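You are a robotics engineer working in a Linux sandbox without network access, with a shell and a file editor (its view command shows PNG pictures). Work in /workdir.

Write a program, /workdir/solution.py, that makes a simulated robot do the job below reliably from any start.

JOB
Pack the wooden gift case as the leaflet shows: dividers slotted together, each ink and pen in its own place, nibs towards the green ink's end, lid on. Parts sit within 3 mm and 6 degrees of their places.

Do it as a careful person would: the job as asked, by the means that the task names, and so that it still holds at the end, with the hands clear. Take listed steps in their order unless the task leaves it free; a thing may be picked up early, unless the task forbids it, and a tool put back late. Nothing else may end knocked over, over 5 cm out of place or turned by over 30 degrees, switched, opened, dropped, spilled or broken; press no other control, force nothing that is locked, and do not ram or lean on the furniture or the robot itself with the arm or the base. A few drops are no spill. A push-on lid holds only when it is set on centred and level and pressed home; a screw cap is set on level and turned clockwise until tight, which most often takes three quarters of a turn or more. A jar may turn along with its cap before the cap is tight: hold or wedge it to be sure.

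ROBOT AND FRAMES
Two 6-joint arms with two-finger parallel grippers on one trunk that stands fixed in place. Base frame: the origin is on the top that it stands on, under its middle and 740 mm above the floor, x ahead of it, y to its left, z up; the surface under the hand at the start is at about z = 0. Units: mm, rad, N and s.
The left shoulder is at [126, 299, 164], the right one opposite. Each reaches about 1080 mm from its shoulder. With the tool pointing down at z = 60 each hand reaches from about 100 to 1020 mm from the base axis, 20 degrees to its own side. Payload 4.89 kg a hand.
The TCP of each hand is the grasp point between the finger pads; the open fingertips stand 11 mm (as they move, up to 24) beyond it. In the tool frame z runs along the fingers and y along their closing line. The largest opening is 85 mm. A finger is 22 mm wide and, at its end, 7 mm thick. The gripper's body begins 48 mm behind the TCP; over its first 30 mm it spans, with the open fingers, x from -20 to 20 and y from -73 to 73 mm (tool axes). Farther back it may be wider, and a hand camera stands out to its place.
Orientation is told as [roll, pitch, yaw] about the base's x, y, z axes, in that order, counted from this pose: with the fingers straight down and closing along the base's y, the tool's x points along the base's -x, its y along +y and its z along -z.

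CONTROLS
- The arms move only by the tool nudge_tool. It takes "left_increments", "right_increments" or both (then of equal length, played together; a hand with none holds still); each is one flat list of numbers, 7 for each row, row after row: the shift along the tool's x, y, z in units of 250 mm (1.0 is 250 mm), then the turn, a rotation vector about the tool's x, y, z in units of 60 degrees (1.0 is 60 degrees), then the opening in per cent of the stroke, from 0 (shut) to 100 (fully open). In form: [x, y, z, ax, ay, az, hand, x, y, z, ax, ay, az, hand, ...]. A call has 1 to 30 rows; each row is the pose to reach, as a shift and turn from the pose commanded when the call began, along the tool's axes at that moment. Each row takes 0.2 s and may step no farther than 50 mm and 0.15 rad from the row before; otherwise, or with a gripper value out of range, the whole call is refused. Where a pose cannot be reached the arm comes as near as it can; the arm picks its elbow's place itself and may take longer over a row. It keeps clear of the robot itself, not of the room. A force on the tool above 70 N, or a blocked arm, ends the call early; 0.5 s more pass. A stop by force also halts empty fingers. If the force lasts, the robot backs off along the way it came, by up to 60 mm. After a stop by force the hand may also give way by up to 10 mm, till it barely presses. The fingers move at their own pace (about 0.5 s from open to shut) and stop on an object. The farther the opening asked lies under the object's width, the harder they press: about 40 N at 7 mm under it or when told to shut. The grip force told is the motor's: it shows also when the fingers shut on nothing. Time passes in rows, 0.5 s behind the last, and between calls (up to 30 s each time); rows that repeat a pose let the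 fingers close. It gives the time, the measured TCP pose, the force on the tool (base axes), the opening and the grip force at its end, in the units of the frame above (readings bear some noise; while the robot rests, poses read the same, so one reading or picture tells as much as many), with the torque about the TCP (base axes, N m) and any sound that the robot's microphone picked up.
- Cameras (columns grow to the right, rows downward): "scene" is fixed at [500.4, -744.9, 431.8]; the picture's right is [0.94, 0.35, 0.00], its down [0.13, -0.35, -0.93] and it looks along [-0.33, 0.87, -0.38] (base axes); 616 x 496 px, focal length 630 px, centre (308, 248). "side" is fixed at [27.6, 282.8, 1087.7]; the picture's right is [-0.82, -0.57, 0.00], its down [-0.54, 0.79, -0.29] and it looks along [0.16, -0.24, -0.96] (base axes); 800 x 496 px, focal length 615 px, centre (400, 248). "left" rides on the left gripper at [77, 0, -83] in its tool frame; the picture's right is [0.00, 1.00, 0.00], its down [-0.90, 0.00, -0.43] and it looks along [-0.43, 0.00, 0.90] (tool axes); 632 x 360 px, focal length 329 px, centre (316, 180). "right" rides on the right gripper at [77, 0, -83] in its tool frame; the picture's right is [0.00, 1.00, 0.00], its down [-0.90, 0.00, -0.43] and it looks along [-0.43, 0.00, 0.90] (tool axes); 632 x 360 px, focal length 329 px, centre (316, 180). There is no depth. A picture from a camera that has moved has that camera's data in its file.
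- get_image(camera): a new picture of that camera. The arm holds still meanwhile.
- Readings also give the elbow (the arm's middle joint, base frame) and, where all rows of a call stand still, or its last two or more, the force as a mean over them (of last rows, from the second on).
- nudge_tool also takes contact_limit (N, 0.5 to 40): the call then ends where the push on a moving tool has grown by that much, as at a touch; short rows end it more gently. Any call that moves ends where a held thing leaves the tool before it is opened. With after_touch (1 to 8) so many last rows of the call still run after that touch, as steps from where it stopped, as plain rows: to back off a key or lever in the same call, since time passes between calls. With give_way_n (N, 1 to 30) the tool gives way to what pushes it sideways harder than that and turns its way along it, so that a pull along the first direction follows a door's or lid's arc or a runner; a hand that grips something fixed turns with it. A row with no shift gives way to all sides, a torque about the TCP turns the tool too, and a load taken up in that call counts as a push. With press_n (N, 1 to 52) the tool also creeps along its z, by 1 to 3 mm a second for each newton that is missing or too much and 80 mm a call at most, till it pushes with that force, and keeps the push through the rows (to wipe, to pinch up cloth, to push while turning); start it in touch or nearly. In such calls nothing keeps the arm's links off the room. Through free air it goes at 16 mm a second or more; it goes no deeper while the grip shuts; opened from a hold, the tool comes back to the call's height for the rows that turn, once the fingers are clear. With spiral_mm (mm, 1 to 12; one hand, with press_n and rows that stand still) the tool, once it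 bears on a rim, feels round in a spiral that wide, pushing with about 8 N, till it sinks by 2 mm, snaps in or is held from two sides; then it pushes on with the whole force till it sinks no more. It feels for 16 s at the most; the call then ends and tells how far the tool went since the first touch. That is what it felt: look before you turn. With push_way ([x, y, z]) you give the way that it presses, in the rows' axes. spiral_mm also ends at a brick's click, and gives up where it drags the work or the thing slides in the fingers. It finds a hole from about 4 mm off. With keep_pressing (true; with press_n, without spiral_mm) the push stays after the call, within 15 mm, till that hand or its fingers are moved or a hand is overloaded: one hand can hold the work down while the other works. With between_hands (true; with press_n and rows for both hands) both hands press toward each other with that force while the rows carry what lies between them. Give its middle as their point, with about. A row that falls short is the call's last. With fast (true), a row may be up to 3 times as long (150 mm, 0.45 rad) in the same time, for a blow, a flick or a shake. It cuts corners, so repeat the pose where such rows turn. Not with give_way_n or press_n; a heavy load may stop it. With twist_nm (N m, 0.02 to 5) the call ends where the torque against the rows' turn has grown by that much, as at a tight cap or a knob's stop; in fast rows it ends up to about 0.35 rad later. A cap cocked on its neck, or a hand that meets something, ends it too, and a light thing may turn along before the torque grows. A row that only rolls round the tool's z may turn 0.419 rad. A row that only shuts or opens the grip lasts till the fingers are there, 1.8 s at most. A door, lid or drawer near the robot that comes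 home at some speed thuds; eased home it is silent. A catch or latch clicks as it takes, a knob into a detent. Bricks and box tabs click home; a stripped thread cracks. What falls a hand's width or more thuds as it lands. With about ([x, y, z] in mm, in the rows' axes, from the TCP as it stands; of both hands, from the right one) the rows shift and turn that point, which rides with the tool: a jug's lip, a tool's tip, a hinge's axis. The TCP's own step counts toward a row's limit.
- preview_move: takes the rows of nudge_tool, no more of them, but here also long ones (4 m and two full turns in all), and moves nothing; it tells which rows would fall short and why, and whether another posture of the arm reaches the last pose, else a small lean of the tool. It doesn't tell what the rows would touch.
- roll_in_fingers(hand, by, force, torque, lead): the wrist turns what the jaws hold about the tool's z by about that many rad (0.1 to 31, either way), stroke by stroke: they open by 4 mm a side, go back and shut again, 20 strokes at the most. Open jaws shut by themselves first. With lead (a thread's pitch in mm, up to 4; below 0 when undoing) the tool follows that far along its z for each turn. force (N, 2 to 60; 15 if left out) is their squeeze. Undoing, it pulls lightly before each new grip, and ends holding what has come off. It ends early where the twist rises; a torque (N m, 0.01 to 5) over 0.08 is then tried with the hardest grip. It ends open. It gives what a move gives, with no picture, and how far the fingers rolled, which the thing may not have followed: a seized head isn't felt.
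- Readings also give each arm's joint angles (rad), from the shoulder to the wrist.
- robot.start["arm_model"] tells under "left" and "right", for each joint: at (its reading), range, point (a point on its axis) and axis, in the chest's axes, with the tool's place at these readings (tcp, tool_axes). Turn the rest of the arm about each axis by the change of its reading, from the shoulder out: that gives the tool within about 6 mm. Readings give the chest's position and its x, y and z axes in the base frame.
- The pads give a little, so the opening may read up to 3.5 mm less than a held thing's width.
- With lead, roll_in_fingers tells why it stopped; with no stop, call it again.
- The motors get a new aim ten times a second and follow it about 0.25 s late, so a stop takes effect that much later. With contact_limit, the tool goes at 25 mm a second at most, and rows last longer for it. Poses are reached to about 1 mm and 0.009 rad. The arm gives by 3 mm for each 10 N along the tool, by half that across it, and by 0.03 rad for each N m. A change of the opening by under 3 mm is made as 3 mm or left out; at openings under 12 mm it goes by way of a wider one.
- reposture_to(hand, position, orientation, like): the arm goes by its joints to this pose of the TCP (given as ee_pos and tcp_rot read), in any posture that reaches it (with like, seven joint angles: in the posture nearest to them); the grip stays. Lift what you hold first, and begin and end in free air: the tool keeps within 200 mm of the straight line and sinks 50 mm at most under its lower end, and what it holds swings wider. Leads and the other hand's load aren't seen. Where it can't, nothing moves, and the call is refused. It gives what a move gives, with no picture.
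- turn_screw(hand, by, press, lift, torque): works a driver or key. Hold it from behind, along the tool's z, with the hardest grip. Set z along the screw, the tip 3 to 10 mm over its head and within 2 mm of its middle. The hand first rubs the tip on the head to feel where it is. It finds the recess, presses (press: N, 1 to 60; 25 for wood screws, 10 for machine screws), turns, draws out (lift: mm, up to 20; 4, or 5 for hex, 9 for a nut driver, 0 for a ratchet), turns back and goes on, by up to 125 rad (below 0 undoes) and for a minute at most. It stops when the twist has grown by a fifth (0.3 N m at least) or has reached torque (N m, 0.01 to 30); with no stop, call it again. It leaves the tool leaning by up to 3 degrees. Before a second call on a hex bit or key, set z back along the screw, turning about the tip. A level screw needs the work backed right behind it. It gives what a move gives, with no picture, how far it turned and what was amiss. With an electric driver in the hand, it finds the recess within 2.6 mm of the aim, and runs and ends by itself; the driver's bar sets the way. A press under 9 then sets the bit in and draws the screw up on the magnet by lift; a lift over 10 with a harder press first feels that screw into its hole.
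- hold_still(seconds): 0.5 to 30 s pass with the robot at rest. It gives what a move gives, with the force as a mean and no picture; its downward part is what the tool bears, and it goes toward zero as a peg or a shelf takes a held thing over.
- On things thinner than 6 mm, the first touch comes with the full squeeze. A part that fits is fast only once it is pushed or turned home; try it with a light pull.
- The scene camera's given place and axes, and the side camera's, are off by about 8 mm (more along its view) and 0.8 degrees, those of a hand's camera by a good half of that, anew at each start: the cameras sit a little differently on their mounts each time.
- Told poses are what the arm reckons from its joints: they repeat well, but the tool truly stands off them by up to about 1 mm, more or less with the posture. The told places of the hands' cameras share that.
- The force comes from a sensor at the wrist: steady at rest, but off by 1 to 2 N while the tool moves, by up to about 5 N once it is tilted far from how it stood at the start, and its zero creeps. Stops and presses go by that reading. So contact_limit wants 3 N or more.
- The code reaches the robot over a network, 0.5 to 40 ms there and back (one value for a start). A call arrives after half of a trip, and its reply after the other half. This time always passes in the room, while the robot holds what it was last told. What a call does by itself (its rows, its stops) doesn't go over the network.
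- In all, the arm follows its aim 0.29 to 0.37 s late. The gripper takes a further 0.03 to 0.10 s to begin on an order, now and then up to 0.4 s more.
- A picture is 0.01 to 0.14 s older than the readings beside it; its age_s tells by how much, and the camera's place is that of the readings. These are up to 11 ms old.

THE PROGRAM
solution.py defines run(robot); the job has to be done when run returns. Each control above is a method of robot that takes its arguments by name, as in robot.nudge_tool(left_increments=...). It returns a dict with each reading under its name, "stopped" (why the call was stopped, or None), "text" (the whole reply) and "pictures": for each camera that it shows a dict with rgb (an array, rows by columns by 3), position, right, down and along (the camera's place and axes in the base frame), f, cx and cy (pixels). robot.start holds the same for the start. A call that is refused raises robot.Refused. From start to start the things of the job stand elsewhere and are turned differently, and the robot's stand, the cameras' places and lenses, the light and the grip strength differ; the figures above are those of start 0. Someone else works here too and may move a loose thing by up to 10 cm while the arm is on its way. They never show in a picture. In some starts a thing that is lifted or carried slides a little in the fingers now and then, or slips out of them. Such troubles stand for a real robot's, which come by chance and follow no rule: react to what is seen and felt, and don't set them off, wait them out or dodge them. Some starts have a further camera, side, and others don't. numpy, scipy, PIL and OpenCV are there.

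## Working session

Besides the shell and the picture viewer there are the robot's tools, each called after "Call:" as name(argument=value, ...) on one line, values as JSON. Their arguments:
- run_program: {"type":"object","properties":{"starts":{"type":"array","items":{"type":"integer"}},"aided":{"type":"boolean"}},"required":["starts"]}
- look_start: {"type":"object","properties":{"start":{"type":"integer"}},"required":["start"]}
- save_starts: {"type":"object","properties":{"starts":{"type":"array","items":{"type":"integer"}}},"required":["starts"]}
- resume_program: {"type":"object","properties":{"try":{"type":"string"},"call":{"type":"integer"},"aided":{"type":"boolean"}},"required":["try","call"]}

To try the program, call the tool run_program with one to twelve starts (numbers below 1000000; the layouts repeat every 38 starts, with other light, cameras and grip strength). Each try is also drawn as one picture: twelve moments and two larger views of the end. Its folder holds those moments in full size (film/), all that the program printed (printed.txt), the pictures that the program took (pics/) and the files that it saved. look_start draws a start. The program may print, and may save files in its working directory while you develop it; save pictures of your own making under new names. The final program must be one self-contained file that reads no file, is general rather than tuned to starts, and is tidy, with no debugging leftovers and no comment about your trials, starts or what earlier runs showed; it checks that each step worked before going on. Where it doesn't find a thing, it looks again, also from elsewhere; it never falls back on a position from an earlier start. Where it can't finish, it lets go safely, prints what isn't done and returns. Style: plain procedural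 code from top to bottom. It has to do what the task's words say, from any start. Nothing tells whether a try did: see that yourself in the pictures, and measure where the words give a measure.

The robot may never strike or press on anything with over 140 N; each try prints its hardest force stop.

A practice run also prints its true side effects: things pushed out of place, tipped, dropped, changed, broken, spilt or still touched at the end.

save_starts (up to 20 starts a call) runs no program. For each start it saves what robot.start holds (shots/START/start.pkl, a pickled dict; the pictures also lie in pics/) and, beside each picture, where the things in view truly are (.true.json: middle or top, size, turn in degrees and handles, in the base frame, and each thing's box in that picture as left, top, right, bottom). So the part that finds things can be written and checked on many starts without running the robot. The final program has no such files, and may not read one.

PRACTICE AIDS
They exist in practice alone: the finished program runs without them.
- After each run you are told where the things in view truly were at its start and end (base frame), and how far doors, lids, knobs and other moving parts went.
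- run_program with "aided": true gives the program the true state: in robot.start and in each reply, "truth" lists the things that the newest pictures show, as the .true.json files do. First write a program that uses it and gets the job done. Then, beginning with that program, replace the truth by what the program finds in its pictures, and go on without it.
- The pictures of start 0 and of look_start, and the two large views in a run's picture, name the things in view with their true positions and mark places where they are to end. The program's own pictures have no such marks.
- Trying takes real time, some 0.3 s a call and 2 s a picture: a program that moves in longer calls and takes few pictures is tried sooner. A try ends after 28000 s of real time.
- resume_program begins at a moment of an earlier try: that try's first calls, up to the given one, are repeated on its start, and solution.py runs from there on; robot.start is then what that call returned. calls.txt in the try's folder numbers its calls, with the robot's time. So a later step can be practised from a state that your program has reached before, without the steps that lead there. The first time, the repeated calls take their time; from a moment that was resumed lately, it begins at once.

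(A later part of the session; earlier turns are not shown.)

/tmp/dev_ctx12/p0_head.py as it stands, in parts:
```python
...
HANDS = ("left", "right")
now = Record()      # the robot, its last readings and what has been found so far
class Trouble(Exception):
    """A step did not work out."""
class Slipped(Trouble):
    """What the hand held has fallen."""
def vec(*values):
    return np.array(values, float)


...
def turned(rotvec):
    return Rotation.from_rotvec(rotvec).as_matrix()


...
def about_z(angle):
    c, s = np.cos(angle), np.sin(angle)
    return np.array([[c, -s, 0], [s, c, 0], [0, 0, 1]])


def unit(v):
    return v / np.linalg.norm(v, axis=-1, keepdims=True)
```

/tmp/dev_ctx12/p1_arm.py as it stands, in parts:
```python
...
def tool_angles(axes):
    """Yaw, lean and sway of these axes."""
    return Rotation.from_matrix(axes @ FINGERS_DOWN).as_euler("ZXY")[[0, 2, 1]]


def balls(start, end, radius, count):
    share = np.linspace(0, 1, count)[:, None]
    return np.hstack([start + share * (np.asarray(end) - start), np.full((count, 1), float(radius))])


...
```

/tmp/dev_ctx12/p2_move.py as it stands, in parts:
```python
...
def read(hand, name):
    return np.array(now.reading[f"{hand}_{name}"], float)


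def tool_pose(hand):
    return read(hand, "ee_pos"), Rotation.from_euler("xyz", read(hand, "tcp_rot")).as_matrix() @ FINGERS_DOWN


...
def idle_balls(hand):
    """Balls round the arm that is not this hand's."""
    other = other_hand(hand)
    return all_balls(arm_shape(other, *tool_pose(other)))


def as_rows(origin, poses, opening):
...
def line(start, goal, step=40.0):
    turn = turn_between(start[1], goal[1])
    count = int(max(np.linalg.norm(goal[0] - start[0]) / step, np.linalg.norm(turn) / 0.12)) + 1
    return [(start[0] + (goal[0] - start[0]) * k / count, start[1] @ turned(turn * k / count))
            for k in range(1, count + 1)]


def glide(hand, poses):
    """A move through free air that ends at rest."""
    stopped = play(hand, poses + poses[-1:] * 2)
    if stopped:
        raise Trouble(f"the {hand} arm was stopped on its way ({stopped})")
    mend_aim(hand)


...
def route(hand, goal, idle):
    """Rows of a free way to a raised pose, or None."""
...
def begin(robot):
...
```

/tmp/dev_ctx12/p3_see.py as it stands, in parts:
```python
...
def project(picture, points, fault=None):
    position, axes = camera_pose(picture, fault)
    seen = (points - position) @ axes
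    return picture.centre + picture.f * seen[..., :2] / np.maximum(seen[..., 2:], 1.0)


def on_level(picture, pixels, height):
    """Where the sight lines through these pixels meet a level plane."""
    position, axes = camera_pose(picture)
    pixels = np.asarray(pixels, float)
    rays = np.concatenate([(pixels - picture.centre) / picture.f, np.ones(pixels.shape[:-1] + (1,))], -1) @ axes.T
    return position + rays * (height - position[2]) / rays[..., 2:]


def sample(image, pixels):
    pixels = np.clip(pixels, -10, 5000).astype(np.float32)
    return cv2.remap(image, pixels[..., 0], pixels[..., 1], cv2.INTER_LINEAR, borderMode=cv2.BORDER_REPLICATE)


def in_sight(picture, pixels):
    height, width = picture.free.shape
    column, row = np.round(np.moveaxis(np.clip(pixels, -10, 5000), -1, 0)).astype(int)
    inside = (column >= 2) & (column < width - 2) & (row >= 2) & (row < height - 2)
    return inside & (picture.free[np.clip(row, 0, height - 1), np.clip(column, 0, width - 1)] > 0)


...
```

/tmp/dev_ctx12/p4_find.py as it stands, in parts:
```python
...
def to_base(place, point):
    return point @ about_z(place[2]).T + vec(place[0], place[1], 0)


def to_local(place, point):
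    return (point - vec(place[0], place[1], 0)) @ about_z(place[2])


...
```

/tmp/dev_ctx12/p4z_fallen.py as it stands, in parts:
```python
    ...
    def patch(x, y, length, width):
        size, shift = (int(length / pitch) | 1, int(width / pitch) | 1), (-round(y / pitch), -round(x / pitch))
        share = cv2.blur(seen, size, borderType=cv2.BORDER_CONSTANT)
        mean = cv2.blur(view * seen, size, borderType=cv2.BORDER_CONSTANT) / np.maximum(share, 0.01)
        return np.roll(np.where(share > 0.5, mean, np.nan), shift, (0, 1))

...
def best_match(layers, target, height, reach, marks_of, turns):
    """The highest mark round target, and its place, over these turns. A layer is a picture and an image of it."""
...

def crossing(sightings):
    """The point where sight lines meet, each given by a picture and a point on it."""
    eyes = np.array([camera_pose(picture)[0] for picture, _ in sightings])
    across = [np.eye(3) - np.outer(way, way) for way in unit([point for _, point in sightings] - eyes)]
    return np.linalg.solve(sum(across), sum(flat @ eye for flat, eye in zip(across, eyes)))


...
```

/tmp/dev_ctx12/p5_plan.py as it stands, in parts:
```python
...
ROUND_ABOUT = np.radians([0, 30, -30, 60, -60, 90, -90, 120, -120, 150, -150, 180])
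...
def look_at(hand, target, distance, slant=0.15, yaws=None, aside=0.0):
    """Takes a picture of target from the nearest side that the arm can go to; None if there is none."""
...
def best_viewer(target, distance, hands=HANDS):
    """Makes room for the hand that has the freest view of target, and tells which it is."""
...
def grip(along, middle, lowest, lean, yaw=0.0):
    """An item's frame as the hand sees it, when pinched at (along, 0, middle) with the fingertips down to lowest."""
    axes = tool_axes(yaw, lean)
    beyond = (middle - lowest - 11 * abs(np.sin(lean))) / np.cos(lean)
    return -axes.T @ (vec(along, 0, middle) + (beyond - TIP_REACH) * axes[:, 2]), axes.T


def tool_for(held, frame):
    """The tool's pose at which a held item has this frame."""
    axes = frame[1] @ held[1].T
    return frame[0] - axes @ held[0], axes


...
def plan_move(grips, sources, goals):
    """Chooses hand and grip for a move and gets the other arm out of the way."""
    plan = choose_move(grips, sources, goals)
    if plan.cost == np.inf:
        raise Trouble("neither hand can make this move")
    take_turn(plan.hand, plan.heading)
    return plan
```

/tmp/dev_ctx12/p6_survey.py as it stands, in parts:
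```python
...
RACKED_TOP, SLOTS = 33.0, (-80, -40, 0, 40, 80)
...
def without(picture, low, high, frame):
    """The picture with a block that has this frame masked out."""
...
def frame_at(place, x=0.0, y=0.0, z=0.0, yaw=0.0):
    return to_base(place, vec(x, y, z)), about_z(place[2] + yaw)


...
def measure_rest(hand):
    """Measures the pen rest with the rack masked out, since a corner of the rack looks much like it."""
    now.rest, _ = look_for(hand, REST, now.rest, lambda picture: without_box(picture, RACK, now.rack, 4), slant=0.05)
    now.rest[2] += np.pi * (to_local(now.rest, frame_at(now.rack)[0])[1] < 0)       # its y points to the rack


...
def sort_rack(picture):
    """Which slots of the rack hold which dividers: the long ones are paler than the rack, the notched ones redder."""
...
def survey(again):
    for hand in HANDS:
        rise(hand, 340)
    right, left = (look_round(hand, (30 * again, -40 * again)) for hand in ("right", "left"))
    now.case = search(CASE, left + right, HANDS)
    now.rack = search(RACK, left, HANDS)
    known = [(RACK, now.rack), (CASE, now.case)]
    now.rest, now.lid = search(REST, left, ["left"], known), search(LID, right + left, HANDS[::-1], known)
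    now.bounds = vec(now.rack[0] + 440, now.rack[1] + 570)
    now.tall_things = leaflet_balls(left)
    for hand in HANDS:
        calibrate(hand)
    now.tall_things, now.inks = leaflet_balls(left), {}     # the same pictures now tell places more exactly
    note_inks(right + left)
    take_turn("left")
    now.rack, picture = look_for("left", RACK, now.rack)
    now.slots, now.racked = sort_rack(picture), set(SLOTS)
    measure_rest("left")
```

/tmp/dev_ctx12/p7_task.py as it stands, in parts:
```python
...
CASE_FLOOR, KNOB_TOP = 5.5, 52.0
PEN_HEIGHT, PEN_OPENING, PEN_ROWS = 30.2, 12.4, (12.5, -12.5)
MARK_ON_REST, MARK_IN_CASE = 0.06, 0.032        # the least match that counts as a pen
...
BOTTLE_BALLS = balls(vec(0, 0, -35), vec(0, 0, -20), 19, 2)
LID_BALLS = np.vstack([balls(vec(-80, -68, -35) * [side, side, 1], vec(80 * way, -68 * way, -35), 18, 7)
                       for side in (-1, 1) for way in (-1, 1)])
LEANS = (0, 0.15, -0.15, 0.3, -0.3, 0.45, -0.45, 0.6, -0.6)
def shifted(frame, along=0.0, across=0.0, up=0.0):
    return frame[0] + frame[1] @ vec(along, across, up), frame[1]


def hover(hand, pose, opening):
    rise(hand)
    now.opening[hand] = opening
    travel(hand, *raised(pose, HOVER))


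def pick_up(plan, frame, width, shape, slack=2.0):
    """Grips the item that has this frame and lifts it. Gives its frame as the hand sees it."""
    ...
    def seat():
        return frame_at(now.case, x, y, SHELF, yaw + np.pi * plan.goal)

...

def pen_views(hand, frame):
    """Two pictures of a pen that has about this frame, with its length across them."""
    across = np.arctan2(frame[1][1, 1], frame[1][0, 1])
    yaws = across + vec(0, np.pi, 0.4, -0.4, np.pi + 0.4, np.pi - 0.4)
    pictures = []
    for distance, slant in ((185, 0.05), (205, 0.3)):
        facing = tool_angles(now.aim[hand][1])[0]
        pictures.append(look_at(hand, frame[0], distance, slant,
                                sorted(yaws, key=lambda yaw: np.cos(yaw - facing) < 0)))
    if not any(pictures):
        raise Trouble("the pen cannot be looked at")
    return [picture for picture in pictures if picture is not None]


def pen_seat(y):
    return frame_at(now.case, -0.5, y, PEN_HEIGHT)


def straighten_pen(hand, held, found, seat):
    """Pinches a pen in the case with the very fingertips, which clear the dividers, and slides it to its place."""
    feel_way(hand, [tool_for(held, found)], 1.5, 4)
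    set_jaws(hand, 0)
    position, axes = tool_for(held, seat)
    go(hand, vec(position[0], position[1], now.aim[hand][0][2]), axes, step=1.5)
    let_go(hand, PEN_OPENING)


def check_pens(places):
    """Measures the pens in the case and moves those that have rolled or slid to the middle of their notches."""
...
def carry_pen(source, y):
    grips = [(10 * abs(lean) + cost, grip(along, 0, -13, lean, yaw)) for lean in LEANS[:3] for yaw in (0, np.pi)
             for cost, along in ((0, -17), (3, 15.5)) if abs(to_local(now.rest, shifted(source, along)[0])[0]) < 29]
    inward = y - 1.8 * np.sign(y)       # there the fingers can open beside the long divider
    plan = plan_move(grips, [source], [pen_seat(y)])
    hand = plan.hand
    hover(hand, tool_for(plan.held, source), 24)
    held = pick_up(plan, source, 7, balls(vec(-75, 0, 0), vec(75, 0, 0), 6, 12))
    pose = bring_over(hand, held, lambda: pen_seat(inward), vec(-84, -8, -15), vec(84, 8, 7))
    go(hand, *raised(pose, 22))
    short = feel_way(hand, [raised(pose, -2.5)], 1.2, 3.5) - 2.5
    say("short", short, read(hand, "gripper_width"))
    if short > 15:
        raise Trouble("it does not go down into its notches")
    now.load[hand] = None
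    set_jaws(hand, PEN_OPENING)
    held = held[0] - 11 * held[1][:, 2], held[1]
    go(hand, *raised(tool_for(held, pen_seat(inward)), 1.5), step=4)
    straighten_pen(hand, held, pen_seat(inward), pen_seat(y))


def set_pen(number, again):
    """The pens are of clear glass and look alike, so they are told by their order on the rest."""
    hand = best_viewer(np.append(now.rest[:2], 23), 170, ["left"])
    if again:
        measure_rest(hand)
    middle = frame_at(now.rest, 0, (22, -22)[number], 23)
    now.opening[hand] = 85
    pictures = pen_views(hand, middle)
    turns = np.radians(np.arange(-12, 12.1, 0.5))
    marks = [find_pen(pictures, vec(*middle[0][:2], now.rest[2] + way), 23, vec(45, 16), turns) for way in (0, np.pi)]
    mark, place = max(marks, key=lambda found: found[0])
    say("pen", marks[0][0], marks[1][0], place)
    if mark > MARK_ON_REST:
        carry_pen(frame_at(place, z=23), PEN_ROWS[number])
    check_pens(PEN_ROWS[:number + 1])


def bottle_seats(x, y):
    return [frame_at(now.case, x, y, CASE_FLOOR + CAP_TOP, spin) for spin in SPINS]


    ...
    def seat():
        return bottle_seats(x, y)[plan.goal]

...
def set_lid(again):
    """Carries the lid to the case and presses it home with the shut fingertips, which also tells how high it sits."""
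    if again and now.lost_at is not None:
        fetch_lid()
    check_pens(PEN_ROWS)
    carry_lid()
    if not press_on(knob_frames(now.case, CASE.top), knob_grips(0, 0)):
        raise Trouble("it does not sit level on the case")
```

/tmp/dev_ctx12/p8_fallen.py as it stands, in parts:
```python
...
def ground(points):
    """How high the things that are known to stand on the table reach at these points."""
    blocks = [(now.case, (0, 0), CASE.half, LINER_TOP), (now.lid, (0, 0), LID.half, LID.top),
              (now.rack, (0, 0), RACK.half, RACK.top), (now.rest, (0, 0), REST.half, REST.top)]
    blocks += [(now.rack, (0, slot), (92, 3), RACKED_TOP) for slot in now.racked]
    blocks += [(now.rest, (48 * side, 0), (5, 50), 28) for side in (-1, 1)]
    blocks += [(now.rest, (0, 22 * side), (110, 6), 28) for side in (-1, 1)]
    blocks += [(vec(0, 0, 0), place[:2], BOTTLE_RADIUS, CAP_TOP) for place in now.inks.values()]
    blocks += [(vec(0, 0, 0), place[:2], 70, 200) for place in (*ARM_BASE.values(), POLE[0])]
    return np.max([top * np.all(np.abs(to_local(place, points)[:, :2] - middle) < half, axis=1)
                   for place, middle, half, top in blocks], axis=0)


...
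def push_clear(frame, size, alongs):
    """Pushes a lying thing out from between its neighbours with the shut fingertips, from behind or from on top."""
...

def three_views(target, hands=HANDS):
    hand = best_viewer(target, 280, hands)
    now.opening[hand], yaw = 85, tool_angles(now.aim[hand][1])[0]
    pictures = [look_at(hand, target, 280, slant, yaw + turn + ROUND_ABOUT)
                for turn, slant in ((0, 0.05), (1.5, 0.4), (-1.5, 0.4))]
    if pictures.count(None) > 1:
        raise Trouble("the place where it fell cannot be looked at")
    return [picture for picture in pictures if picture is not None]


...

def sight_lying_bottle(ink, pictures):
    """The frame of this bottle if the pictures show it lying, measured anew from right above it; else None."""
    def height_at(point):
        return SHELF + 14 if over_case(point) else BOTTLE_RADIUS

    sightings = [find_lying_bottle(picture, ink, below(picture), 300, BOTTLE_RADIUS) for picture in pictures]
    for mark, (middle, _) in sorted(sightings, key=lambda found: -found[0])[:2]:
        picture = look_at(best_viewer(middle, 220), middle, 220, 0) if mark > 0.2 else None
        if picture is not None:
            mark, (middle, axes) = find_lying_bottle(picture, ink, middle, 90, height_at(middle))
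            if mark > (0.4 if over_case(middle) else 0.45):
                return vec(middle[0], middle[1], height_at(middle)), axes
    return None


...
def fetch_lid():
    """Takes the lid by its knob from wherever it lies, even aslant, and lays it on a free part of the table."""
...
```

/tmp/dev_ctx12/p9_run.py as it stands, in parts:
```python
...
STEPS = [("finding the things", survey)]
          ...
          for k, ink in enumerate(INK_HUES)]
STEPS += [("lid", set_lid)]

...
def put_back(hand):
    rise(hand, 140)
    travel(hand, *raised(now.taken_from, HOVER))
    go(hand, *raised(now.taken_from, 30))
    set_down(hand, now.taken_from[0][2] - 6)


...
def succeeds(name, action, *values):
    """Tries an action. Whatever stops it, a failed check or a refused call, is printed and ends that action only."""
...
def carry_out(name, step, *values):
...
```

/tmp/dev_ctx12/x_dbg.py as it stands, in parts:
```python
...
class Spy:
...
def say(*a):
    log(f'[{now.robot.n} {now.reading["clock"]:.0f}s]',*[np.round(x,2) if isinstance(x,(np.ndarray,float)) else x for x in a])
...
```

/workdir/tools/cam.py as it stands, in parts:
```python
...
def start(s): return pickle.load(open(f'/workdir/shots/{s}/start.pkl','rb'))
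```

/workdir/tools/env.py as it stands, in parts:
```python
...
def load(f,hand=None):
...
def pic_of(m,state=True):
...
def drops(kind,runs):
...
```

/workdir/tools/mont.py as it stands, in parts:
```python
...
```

View /workdir/view/a.png

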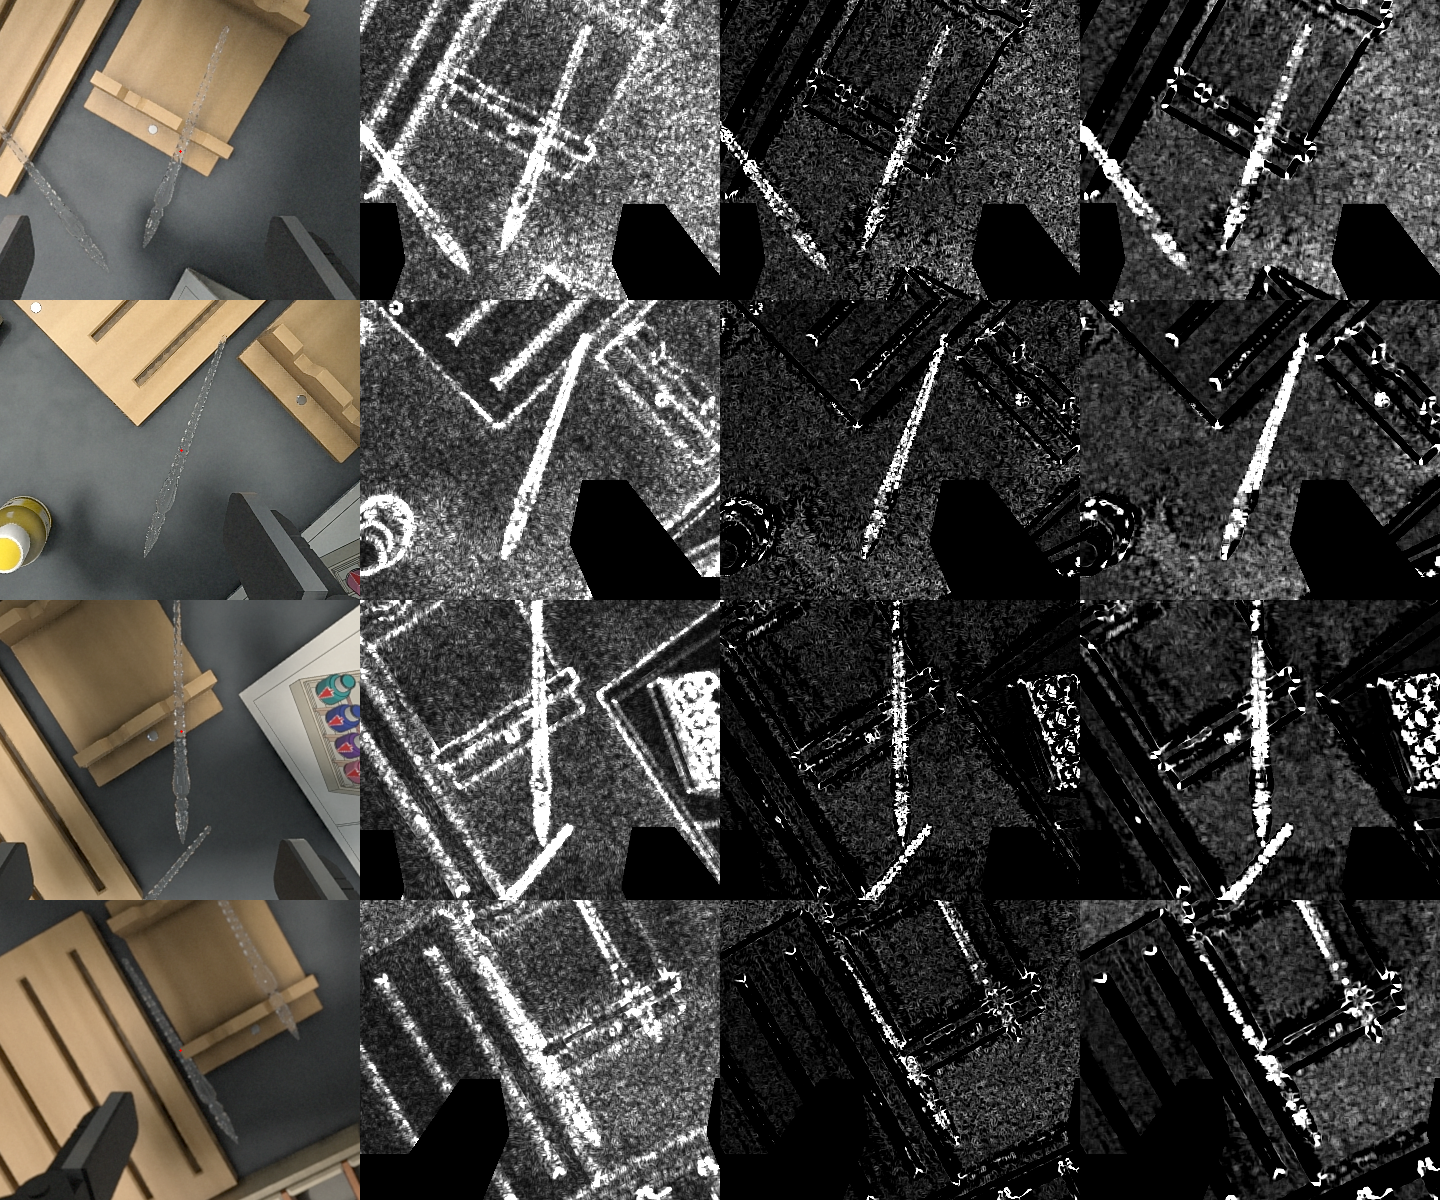

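```bash
cd /workdir && cat > /tmp/stray.py <<'EOF'
def sparkle(picture):
    """An image that is bright on the glints of glass, and dark on plain faces and along straight edges."""
    shade = cv2.GaussianBlur(np.log(picture.rgb.mean(axis=2) + 25), (0, 0), 0.6)
    weak, strong = np.moveaxis(np.sqrt(np.sort(cv2.cornerEigenValsAndVecs(shade, 5, 3)[..., :2]).clip(0, None)), 2, 0)
    return (25 * (weak - 0.25 * strong)).clip(0.15, 1)


def pen_marks(layers, tails, nibs):
    """For pens between these ends, how much more they sparkle than what lies beside them, in each picture."""
    points = tails[:, None] + (np.arange(48)[:, None] + 0.5) / 48 * (nibs - tails)[:, None]
    marks = []
    for picture, image in layers:
        aside = unit(np.cross((nibs - tails)[:, None], points - picture.position))
        rows = [project(picture, points + across * aside) for across in (-9, -2, 0, 2, 9)]
        tones = np.array([sample(image, row) for row in rows])
        steps = (tones[1:4].mean(axis=0) - tones[[0, 4]]) * in_sight(picture, rows[2])
        marks.append(steps.reshape(2, -1, 6, 8).mean(axis=3).min(axis=0).mean(axis=1))
    return np.array(marks)


def guess_pen(layers, first, target):
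    def marks_of(patch):
        steps = [patch(x, 0, 30, 4) - np.fmax(patch(x, -9, 30, 4), patch(x, 9, 30, 4)) for x in (-60, -30, 0, 30, 60)]
        return np.sqrt(np.nan_to_num(steps).clip(0, None)).mean(axis=0)

    mark, place = best_match([first], target, 20, 200, marks_of, np.radians(np.arange(0, 180, 2)))
    ends = project(first[0], to_base(place, np.array([[-78, 0, 20], [78, 0, 20]])))
    tails, nibs = (np.array([on_level(first[0], end, height) for height in range(2, 80, 2)]) for end in ends)
    tails, nibs = np.repeat(tails, len(nibs), axis=0), np.tile(nibs, (len(tails), 1))
    marks = pen_marks(layers, tails, nibs)
    best = np.argmax(marks.mean(axis=0))
    return mark, marks[:, best], tails[best], nibs[best]
EOF
cat > /tmp/p2.py <<'EOF'
exec(open('/workdir/tools/env.py').read())
exec(open('/tmp/stray.py').read())
import time
RUNS=sorted(glob.glob('/workdir/runs/071_*'))
for d,t,M in drops('pen',RUNS):
    P=[pic_of(m) for m in M]
    name=t.split()[2]; c=[np.array(k['centre']) for k in M[-1].truth if name+' gift pen' in k['name']][0]
    other=[np.array(k['centre']) for k in M[-1].truth if ' gift pen' in k['name'] and name not in k['name']]
    if name=='blue': P=[without(p,vec(-110,-7,-7),vec(110,7,7),frame_at(now.rest,0,-22,23)) for p in P]
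    L=[(p,sparkle(p)) for p in P]
    target=now.lost_at
    t0=time.time()
    out=[]
    for first in L:
        mark,marks,a,b=guess_pen(L,first,target)
        u=unit(b-a); m=(a+b)/2
        def e(c):
            off=c-m; al=off@u; return al,off-al*u
        al,off=min([e(c)]+[e(o) for o in other if name=='red'],key=lambda x:np.linalg.norm(x[1]))
        out.append(f"{mark:.2f} {marks.round(2)} al{al:4.0f} xy{np.hypot(*off[:2]):5.1f} z{off[2]:5.1f}")
    print(d[-3:],t[12:],f'z{c[2]:.0f}',' | '.join(out), f'{time.time()-t0:.1f}s')
EOF
python3 /tmp/p2.py
```

```text
166 blue a z22 0.66 [0.45 0.37 0.5 ] al   2 xy  0.2 z -0.6 | 0.69 [0.37 0.44 0.54] al  10 xy  1.6 z  0.7 | 0.75 [0.42 0.45 0.5 ] al  13 xy  1.3 z  0.3 2.3s
166 blue b z22 0.66 [0.44 0.49 0.35] al   3 xy  0.4 z -1.3 | 0.70 [0.43 0.48 0.29] al   4 xy  1.2 z -0.1 | 0.65 [0.43 0.56 0.45] al   3 xy  1.6 z -2.8 2.5s
166 red a z26 0.72 [0.48 0.43 0.17] al  16 xy 12.9 z-26.6 | 0.64 [0.4  0.35 0.27] al  20 xy  1.8 z  6.1 | 0.72 [0.33 0.28 0.39] al  -4 xy  1.0 z -1.0 2.6s
166 red b z26 0.66 [0.45 0.48 0.38] al   2 xy  0.1 z -0.4 | 0.71 [0.33 0.48 0.31] al   3 xy  2.1 z -0.1 | 0.67 [0.4  0.5  0.43] al   6 xy  0.3 z  0.7 2.4s
171 blue a z10 0.57 [0.32 0.45 0.43] al   7 xy  0.1 z  1.5 | 0.69 [0.33 0.47 0.44] al   1 xy  0.3 z  2.0 | 0.68 [0.33 0.44 0.45] al  -4 xy  0.1 z  1.1 2.3s
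171 blue b z10 0.61 [0.39 0.44 0.35] al  -3 xy  0.4 z -1.8 | 0.64 [0.36 0.42 0.31] al   2 xy  0.2 z -0.1 | 0.62 [0.39 0.45 0.38] al  -2 xy  0.4 z -2.7 2.3s
171 red a z21 0.51 [0.26 0.45 0.36] al   2 xy  1.9 z  1.6 | 0.75 [0.18 0.46 0.37] al -18 xy  2.3 z  4.0 | 0.63 [0.2  0.45 0.37] al  -4 xy  0.6 z  2.8 2.3s
171 red b z21 0.63 [0.39 0.46 0.36] al   3 xy  0.9 z -4.5 | 0.66 [0.37 0.44 0.38] al  -1 xy  0.9 z -2.8 | 0.63 [0.39 0.48 0.37] al  19 xy  2.4 z -7.6 2.3s
173 blue a z12 0.67 [0.45 0.42 0.46] al  -1 xy  1.2 z  1.1 | 0.71 [0.45 0.49 0.43] al  -9 xy  0.4 z  2.0 | 0.69 [0.44 0.46 0.45] al  -1 xy  0.8 z  2.1 2.2s
173 blue b z12 0.64 [0.37 0.48 0.41] al  -0 xy  0.6 z  0.0 | 0.69 [0.38 0.48 0.41] al   1 xy  0.4 z -2.1 | 0.70 [0.36 0.46 0.38] al -17 xy  1.7 z  1.5 2.2s
173 red a z21 0.69 [0.47 0.42 0.49] al  -5 xy  0.6 z  1.5 | 0.72 [0.43 0.51 0.45] al   3 xy  0.7 z  1.2 | 0.70 [0.5  0.42 0.5 ] al  -6 xy  0.6 z  1.7 2.1s
173 red b z21 0.70 [0.47 0.53 0.46] al  -3 xy  0.9 z -0.2 | 0.70 [0.43 0.49 0.4 ] al   4 xy  1.0 z -2.7 | 0.73 [0.24 0.38 0.51] al  -4 xy  0.7 z -1.4 2.0s
178 blue a z37 0.64 [0.47 0.36 0.35] al  -7 xy  0.6 z  0.8 | 0.62 [0.4  0.44 0.32] al -12 xy  1.1 z -0.5 | 0.59 [0.41 0.37 0.35] al   4 xy  0.5 z  0.9 2.1s
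178 blue b z37 0.67 [0.47 0.47 0.42] al -12 xy  2.5 z -7.8 | 0.68 [0.47 0.52 0.45] al   2 xy  1.1 z -1.0 | 0.68 [0.44 0.5  0.42] al  -9 xy  1.5 z -8.0 2.1s
178 red a z8 0.78 [0.55 0.45 0.46] al  -0 xy  0.3 z  1.0 | 0.73 [0.55 0.43 0.43] al   0 xy  0.2 z  2.0 | 0.71 [0.53 0.4  0.47] al   1 xy  1.5 z -0.1 2.1s
178 red b z8 0.68 [0.45 0.52 0.54] al  -0 xy  1.8 z -2.0 | 0.77 [0.4  0.55 0.53] al   2 xy  0.7 z -2.2 | 0.76 [0.44 0.58 0.56] al  -1 xy  0.3 z -1.9 2.2s
179 blue a z38 0.59 [0.36 0.37 0.36] al  11 xy  0.7 z  0.3 | 0.63 [0.34 0.32 0.33] al  -6 xy  0.8 z  4.0 | 0.57 [0.37 0.3  0.33] al  -4 xy  1.2 z -0.3 2.5s
179 blue b z38 0.54 [0.27 0.36 0.44] al   6 xy  4.6 z-15.4 | 0.61 [0.29 0.42 0.39] al   8 xy  4.8 z-10.6 | 0.62 [0.25 0.38 0.38] al -17 xy  0.8 z-10.2 2.2s
179 red a z23 0.49 [0.24 0.3  0.18] al   0 xy  2.8 z -3.0 | 0.52 [0.26 0.32 0.28] al  -2 xy  0.9 z  1.0 | 0.52 [0.23 0.29 0.28] al -10 xy  2.0 z -0.4 2.1s
179 red b z23 0.62 [0.4  0.3  0.41] al -29 xy  8.2 z-20.7 | 0.61 [0.39 0.35 0.52] al -28 xy 18.5 z-30.6 | 0.66 [0.39 0.33 0.44] al -10 xy  1.9 z -7.5 2.1s
183 blue a z4 0.75 [0.52 0.56 0.51] al  -5 xy  0.5 z  0.9 | 0.76 [0.5  0.57 0.5 ] al  -6 xy  1.6 z  0.9 | 0.74 [0.48 0.52 0.51] al  -5 xy  0.4 z -1.2 2.2s
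183 blue b z4 0.71 [0.51 0.53 0.58] al  -3 xy  1.3 z -3.1 | 0.76 [0.56 0.54 0.6 ] al -10 xy  3.8 z-16.2 | 0.75 [0.53 0.56 0.55] al   3 xy  2.1 z-12.4 2.3s
183 red a z19 0.73 [0.52 0.52 0.49] al  -6 xy  1.3 z -1.0 | 0.76 [0.51 0.53 0.47] al  -4 xy  2.2 z -0.2 | 0.79 [0.43 0.49 0.59] al   4 xy  0.3 z  2.0 2.2s
183 red b z19 0.76 [0.56 0.6  0.49] al  -3 xy  1.5 z -5.3 | 0.75 [0.58 0.56 0.59] al  -8 xy 15.8 z-23.6 | 0.73 [0.58 0.65 0.51] al   3 xy  6.6 z-14.2 2.3s
185 blue a z38 0.73 [0.47 0.5  0.51] al  -2 xy  0.5 z  0.2 | 0.72 [0.38 0.52 0.57] al -12 xy  0.8 z  0.5 | 0.76 [0.36 0.49 0.54] al -28 xy  0.4 z  2.2 2.4s
185 blue b z38 0.74 [0.52 0.62 0.62] al  -8 xy  1.5 z  4.6 | 0.79 [0.47 0.61 0.59] al  -1 xy  1.7 z -8.9 | 0.80 [0.51 0.67 0.63] al -17 xy  1.7 z  6.8 2.4s
185 red a z27 0.72 [0.46 0.39 0.5 ] al  13 xy  0.8 z  1.7 | 0.76 [0.48 0.51 0.51] al   2 xy  0.8 z  2.3 | 0.74 [0.43 0.51 0.52] al  -8 xy  0.9 z  2.5 2.3s
185 red b z27 0.76 [0.56 0.59 0.59] al -11 xy  0.8 z  7.9 | 0.78 [0.55 0.55 0.64] al -29 xy  6.2 z-14.4 | 0.76 [0.55 0.64 0.61] al  -9 xy  2.1 z  5.8 2.2s
187 blue a z4 0.66 [0.4  0.38 0.31] al  -1 xy  0.7 z -1.0 | 0.64 [0.37 0.32 0.32] al   0 xy  1.6 z  0.0 | 0.56 [0.38 0.36 0.28] al  -4 xy  0.6 z  0.1 2.3s
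187 blue b z4 0.75 [0.5  0.36 0.45] al -12 xy  1.3 z -3.7 | 0.68 [0.5  0.39 0.47] al  -3 xy  0.8 z -2.1 | 0.69 [0.45 0.37 0.42] al -12 xy  0.7 z -5.4 2.3s
187 red a z4 0.66 [0.43 0.12 0.17] al  -7 xy  3.5 z -8.0 | 0.71 [0.3  0.47 0.33] al  -6 xy  0.1 z -1.2 | 0.65 [0.34 0.45 0.41] al -10 xy  0.2 z -0.2 2.3s
187 red b z4 0.66 [0.41 0.38 0.46] al  18 xy  0.5 z -4.7 | 0.68 [0.43 0.41 0.53] al -10 xy  0.5 z -5.9 | 0.72 [0.4  0.4  0.49] al  -8 xy  0.1 z -4.0 2.1s
```

```bash
cd /workdir && cat > /tmp/stray.py <<'EOF'
def sparkle(picture):
    """An image that is bright on the glints of glass, and dark on plain faces and along straight edges."""
    shade = cv2.GaussianBlur(np.log(picture.rgb.mean(axis=2) + 25), (0, 0), 0.6)
    weak, strong = np.moveaxis(np.sqrt(np.sort(cv2.cornerEigenValsAndVecs(shade, 5, 3)[..., :2]).clip(0, None)), 2, 0)
    return (25 * (weak - 0.25 * strong)).clip(0.15, 1)


def best_pen(layers, middles, ways):
    """Of the pens with these middles and ways, the one that sparkles most against its sides: its mark and frame."""
    points, marks = middles[:, None] + np.linspace(-78, 78, 48)[:, None] * ways[:, None], 0
    for picture, image in layers:
        aside = unit(np.cross(ways[:, None], points - picture.position))
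        rows = [project(picture, points + across * aside) for across in (-9, -W, 0, W, 9)]
        tones = np.array([sample(image, row) for row in rows])
        steps = (tones[1:4].mean(axis=0) - tones[[0, 4]]) * in_sight(picture, rows[2])
        marks = marks + steps.reshape(2, -1, 6, 8).mean(axis=3).min(axis=0).mean(axis=1) / len(layers)
    best = np.argmax(marks)
    x, y, z = ways[best]
    return marks[best], (middles[best], about_z(np.arctan2(y, x)) @ turned([0, -np.arcsin(z), 0]))


def guess_pen(layers, first, target):
    """Takes the most sparkling strip of one picture, and tries every height for its two ends against all pictures."""
    def marks_of(patch):
        steps = [patch(x, 0, 30, 4) - np.fmax(patch(x, -9, 30, 4), patch(x, 9, 30, 4)) for x in (-60, -30, 0, 30, 60)]
        return np.sqrt(np.nan_to_num(steps).clip(0, None)).mean(axis=0)

    _, place = best_match([first], target, 20, 200, marks_of, np.radians(np.arange(0, 180, 2)))
    pixels = project(first[0], to_base(place, np.array([[-78, 0, 20], [78, 0, 20]])))
    ends = np.array(list(product(*([on_level(first[0], end, z) for z in range(2, 80, 2)] for end in pixels))))
    return best_pen(layers, ends.mean(axis=1), unit(ends[:, 1] - ends[:, 0]))


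def find_stray_pen(pictures, target):
    """A mark and the frame of the pen that lies near target, level or aslant. Its nib may point either way."""
    layers = [(picture, sparkle(picture)) for picture in pictures]
    mark, frame = max((guess_pen(layers, first, target) for first in layers), key=lambda found: found[0])
    moves = np.array(list(product((0, -1, 1), repeat=5))) * [3, 1, 1, 1 / 60, 1 / 60]
    for step in (3, 3, 2, 2, 1, 1, 0.5, 0.5):
        middle, axes = frame
        mark, frame = best_pen(layers, middle + step * moves[:, :3] @ axes.T,
                               unit(axes[:, 0] + step * moves[:, 3:] @ axes[:, 1:].T))
    return mark, frame
EOF
cat > /tmp/p4.py <<'EOF'
exec(open('/workdir/tools/env.py').read())
exec(open('/tmp/stray.py').read())
import time
from multiprocessing import Pool
cv2.setNumThreads(1)
RUNS=sorted(glob.glob('/workdir/runs/071_*'))
D=list(drops('pen',RUNS))
def work(i):
    global W
    d,t,M=D[i]; M2=D[i+1][2]
    P=[pic_of(m) for m in M+M2]
    name=t.split()[2]; c=[np.array(k['centre']) for k in M[-1].truth if name+' gift pen' in k['name']][0]
    other=[np.array(k['centre']) for k in M[-1].truth if ' gift pen' in k['name'] and name not in k['name']]
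    if name=='blue': P=[without(p,vec(-110,-7,-7),vec(110,7,7),frame_at(now.rest,0,-22,23)) for p in P]
    out=[]
    for W,Q in ((2,P[:3]),(2,P),(3,P)):
        mark,f=find_stray_pen(Q,now.lost_at)
        off=min([(c-f[0])@f[1]]+[(o-f[0])@f[1] for o in other if name=='red'],key=lambda x:np.linalg.norm(x[1:]))
        out.append(f"{mark:.2f} {off.round(1)} p{np.degrees(np.arcsin(f[1][2,0])):.0f}")
    Q=[without(p,vec(-95,-9,-9),vec(95,9,9),f) for p in P[:3]]
    return f"{d[-3:]} {t[12:]} z{c[2]:.0f} "+' | '.join(out)+f" || masked {find_stray_pen(Q,now.lost_at)[0]:.2f}"
with Pool(4) as p:
    for s in p.map(work,range(0,len(D),2)): print(s)
EOF
time python3 /tmp/p4.py
```

```text
166 blue a z22 0.51 [-1.8  1.  -0.1] p-16 | 0.47 [-2.5  0.9  0.2] p-17 | 0.43 [-1.2  1.2  0.8] p-16 || masked 0.14
166 red a z26 0.40 [9.1 0.8 1.5] p-20 | 0.44 [-1.6  0.5  3. ] p-21 | 0.39 [4.  0.1 2. ] p-23 || masked 0.38
171 blue a z10 0.44 [3.1 0.  3.7] p5 | 0.42 [-1.8 -0.2  1.2] p5 | 0.36 [-2.1  0.7  2.2] p4 || masked 0.11
171 red a z21 0.40 [-0.8 -1.3  2.6] p14 | 0.40 [ 5.1 -1.1  4.6] p17 | 0.36 [ 4.8 -0.3  4.2] p17 || masked 0.17
173 blue a z12 0.47 [5.2 0.7 4.2] p9 | 0.46 [-1.1  0.8  2.6] p6 | 0.40 [-3.9  0.9  2.7] p9 || masked 0.14
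173 red a z21 0.49 [-1.7 -0.   3.2] p9 | 0.49 [-2.5 -0.1  1.6] p14 | 0.43 [-0.3 -0.4  0.8] p14 || masked 0.45
178 blue a z37 0.39 [-6.7  1.3 -0.2] p-2 | 0.43 [ 0.1  1.1 -1. ] p-2 | 0.37 [0.2 0.6 0. ] p-3 || masked 0.10
178 red a z8 0.55 [-1.9  1.3  2.5] p5 | 0.54 [1.1 1.3 2. ] p5 | 0.46 [3.2 1.  2.3] p6 || masked 0.24
179 blue a z38 0.36 [-2.2 -0.7  1.2] p-3 | 0.36 [-1.7 -0.4  1.2] p-3 | 0.30 [-1.8 -1.1  0.9] p-3 || masked 0.13
179 red a z23 0.29 [ 0.1 -1.3  1.4] p-3 | 0.34 [ 0.  -1.3  0.8] p-2 | 0.31 [-2.1 -0.4  2.4] p-3 || masked 0.06
183 blue a z4 0.59 [ 0.9 -1.  -0.5] p-3 | 0.58 [ 0.7 -0.8 -0.7] p-3 | 0.51 [ 1.1 -0.6  1.4] p-1 || masked 0.09
183 red a z19 0.54 [ 0.6 -0.3  2. ] p0 | 0.53 [-4.3 -1.1  1.5] p14 | 0.48 [-2.  -0.4  2. ] p16 || masked 0.42
185 blue a z38 0.50 [-2.1 -0.6  1.8] p9 | 0.52 [-5.1 -0.6  1.9] p9 | 0.44 [-1.5 -0.5  2.7] p8 || masked 0.13
185 red a z27 0.51 [-0.6  0.3  2.3] p19 | 0.53 [-0.7  0.1  3.1] p20 | 0.47 [0.6 1.3 4.5] p19 || masked 0.26
187 blue a z4 0.38 [ 1.3 -0.7 -0.6] p-2 | 0.42 [ 1.9 -1.2 -0. ] p-1 | 0.34 [-5.6 -0.8  2.1] p-5 || masked 0.12
187 red a z4 0.47 [-2.8  0.4  0.7] p-4 | 0.47 [-7.   0.4  1.4] p-4 | 0.41 [-4.6 -0.4  2.3] p-3 || masked 0.19
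real	2m21.205s
user	4m35.434s
sys	0m2.329s
```

```bash
cd /workdir && cat tools/ed.py && python3 - <<'EOF'
import sys; sys.path.insert(0,'tools')
def rep(f,a,b):
    s=open(f).read(); assert s.count(a)==1,(f,a,s.count(a)); open(f,'w').write(s.replace(a,b))
stray=open('/tmp/stray.py').read().replace('(-9, -W, 0, W, 9)','(-9, -2, 0, 2, 9)')
rep('dev/p4z_fallen.py','def crossing(sightings):',stray+'\n\ndef crossing(sightings):')
# which pens still lie on the rest
rep('dev/p8_fallen.py','''    blocks += [(now.rest, (0, 22 * side), (110, 6), 28) for side in (-1, 1)]
''','''    blocks += [(now.rest, (0, PEN_SLOTS[number]), (110, 6), 28) for number in now.resting]
''')
rep('dev/p6_survey.py','now.slots, now.racked = sort_rack(picture), set(SLOTS)','now.slots, now.racked, now.resting = sort_rack(picture), set(SLOTS), {0, 1}')
rep('dev/p7_task.py','PEN_HEIGHT, PEN_OPENING, PEN_ROWS = 30.2, 12.4, (12.5, -12.5)','PEN_HEIGHT, PEN_OPENING, PEN_ROWS, PEN_SLOTS = 30.2, 12.4, (12.5, -12.5), (22, -22)')
rep('dev/p7_task.py','LID_BALLS = ','PEN_BALLS = balls(vec(-75, 0, 0), vec(75, 0, 0), 6, 12)\nLID_BALLS = ')
rep('dev/p7_task.py','pick_up(plan, source, 7, balls(vec(-75, 0, 0), vec(75, 0, 0), 6, 12))','pick_up(plan, source, 7, PEN_BALLS)')
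rep('dev/p7_task.py','def pen_views(hand, frame):','def pen_views(hand, frame, slants=(0.05, 0.3)):')
rep('dev/p7_task.py','for distance, slant in ((185, 0.05), (205, 0.3)):','for distance, slant in zip((185, 205), slants):')
rep('dev/p7_task.py','''def straighten_pen(''','''def pen_home(number):
    return frame_at(now.rest, 0, PEN_SLOTS[number], 23)


def straighten_pen(''')
rep('dev/p7_task.py','''    hand = best_viewer(np.append(now.rest[:2], 23), 170, ["left"])
    if again:
        measure_rest(hand)
    middle = frame_at(now.rest, 0, (22, -22)[number], 23)
    now.opening[hand] = 85
''','''    now.resting.discard(number)
    if again:
        measure_rest(best_viewer(np.append(now.rest[:2], 23), 170, ["left"]))
        return_pen(number)
    hand, middle = best_viewer(np.append(now.rest[:2], 23), 170, ["left"]), pen_home(number)
    now.opening[hand] = 85
''')
rep('dev/p7_task.py','''def bottle_seats(x, y):''','''def recheck_pens(again):
    """A bottle that fell may have knocked a pen out of its notches."""
    for number, y in enumerate(PEN_ROWS):
        if again and not succeeds("checking a pen", check_pens, [y]):
            set_pen(number, again)
    check_pens(PEN_ROWS)


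def bottle_seats(x, y):''')
rep('dev/p7_task.py','''        fetch_lid()
    check_pens(PEN_ROWS)
''','''        fetch_lid()
        check_pens(PEN_ROWS)
''')
rep('dev/p9_run.py','STEPS += [("lid", set_lid)]','STEPS += [("checking the pens", recheck_pens), ("lid", set_lid)]')
rep('dev/p8_fallen.py','''def three_views(target, hands=HANDS):
    hand = best_viewer(target, 280, hands)
    now.opening[hand], yaw = 85, tool_angles(now.aim[hand][1])[0]
    pictures = [look_at(hand, target, 280, slant, yaw + turn + ROUND_ABOUT)''','''def three_views(target, hands=HANDS, distance=280):
    hand = best_viewer(target, distance, hands)
    now.opening[hand], yaw = 85, tool_angles(now.aim[hand][1])[0]
    pictures = [look_at(hand, target, distance, slant, yaw + turn + ROUND_ABOUT)''')
rep('dev/p8_fallen.py','def sight_lying_bottle(ink, pictures):','''def sight_pen(number):
    """The frame of this pen, looked for where it was last held, at its rest and at the case; None if it is not seen."""
    other = pen_home(1 - number) if 1 - number in now.resting else pen_seat(PEN_ROWS[1 - number])

    def find(pictures, target):
        return find_stray_pen([without(picture, vec(-110, -6, -6), vec(110, 6, 6), other) for picture in pictures], target)

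    for spot in [place for place in (now.lost_at, pen_home(number)[0], pen_seat(0)[0]) if place is not None]:
        pictures = three_views(vec(spot[0], spot[1], 15), distance=220)
        mark, frame = find(pictures, spot)
        say("stray", float(mark), frame[0])
        if mark > 0.15:
            mark, frame = find(pictures + pen_views(pictures[0].hand, frame, (-0.15, 0.5)), frame[0])
            say("stray", float(mark), frame[0], frame[1][:, 0], [((np.array(k["centre"]) - frame[0]) @ frame[1]).round(1).tolist() for k in now.robot.last if ("blue", "red")[number] + " gift pen" in k["name"]])
            if mark > 0.22:
                return frame
    return None


def lies_in(frame, seat, play_along):
    """Whether a pen with this frame lies in the notches of this seat."""
    points = np.array([(shifted(frame, along)[0] - seat[0]) @ seat[1] for along in (-46, 46)])
    return np.all(np.abs(points[:, 1:]) < 4.5) and abs(points[:, 0].mean()) < play_along


def pinch_depth(frame, along):
    """How far below a lying pen's axis the fingertips can reach at this place along it."""
    spots = frame[0] + np.mgrid[along - 15:along + 15:6j, -16:16:9j, 0:0:1j].reshape(3, -1).T @ frame[1].T
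    x, y, _ = np.abs(to_local(now.case, spots)).T
    return np.where((np.abs(x - 22) < 20) & (y < 30), 3, spots[:, 2] - ground(spots)).min()      # 3 between the dividers


def return_pen(number):
    """Lays a pen back on its rest if it is found out of its notches, there or in the case."""
    frame, home = sight_pen(number), pen_home(number)
    if frame is None or lies_in(frame, home, 35) or lies_in(frame, pen_seat(PEN_ROWS[number]), 9):
        return
    now.lost_at, alongs = frame[0], range(-40, 41, 4)
    along = max(alongs, key=lambda along: min(pinch_depth(frame, along), 3) - abs(along) / 40)
    depth = min(pinch_depth(frame, along), 6)
    say("pinch", along, float(depth))
    if depth < -0.5:
        push_clear(frame, vec(79, 0, 8), alongs)
        raise Trouble("it had to be pushed clear of its neighbours")
    grips = [(15 * abs(lean), grip(along, 0, -depth, lean, yaw)) for lean in LEANS[:5] for yaw in (0, np.pi)]
    goals = [shifted((home[0], home[1] @ about_z(turn)), -along / 3) for turn in (0, np.pi)]
    plan = plan_move(grips, [frame], goals)
    hover(plan.hand, tool_for(plan.held, frame), 16)
    held = pick_up(plan, frame, 7.3, PEN_BALLS, slack=max(depth - 1.5, 2))
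    now.taken_from = tool_for(held, goals[plan.goal])
    put_back(plan.hand)
    now.lost_at = None


def sight_lying_bottle(ink, pictures):''')
EOF
cat > dev/x_n.py <<'EOF'
_travel=travel; rng=None; ARM=[0]
def travel(hand,P,R):
    if ARM[0] and now.load[hand] is not None and np.hypot(*(P-now.case)[:2])<60 and CARRY[0]:
        ARM[0]-=1
        poses=route(hand,(P,R),idle_balls(hand))
        poses=[q for a,b in zip([now.aim[hand]]+poses,poses) for q in line(a,b,rng.choice([10,18,30]))]
        k=int(rng.uniform(0,1)**1.2*(len(poses)-1))
        if k>3: glide(hand,poses[:k-3]); poses=poses[k-3:]; k=3
        poses=poses[:k+4]+poses[:k+4][-1:]*2
        rows=as_rows(now.aim[hand],poses,0)
        for j in range(k,len(poses)): rows[7*j+6]=30
        now.reading=now.robot.nudge_tool(**{hand+'_increments':rows}); now.aim[hand]=tool_pose(hand); now.opening[hand]=26
        now.reading=now.robot.hold_still(seconds=1.5)
        now.load[hand]=None; now.lost_at=now.aim[hand][0]; say('DROP',now.lost_at)
        raise Slipped('DROPPED on purpose')
    _travel(hand,P,R)
CARRY=[False]; _carry=carry_pen
def carry_pen(*a):
    CARRY[0]=True
    try: _carry(*a)
    finally: CARRY[0]=False
def run(robot):
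    global rng
    robot=Spy(robot); begin(robot); rng=np.random.default_rng(1+int(abs(robot.start["left_ee_pos"][0]*10)))
    for st in STEPS[:6]:
        if not carry_out(*st): return
    for st in STEPS[6:8]:
        ARM[0]=2; say('=====',st[0])
        ok=carry_out(*st); say('RESULT',st[0],ok)
        if not ok: break
    for hand in HANDS: succeeds('park',park,hand)
EOF
./build.sh x_n; cat tools/sumr.sh
```

```text
def sub(f,a,b,new):
    f='/workdir/dev/'+f; s=open(f).read(); i=s.index(a); j=s.index(b,i) if b else len(s); open(f,'w').write(s[:i]+new+s[j:])
def rep(f,a,b):
    f='/workdir/dev/'+f; s=open(f).read(); assert s.count(a)==1,(f,a,s.count(a)); open(f,'w').write(s.replace(a,b))
#!/bin/sh
# usage: sumr.sh RUN [pattern]
for d in $(ls -d runs/$1_start* | sort -V); do echo "== $d"; grep -hE "${2:-TROUBLE|DROP|SLID|REACH|^  #}" $d/log.txt 2>/dev/null | cut -c1-${3:-170}; done
```

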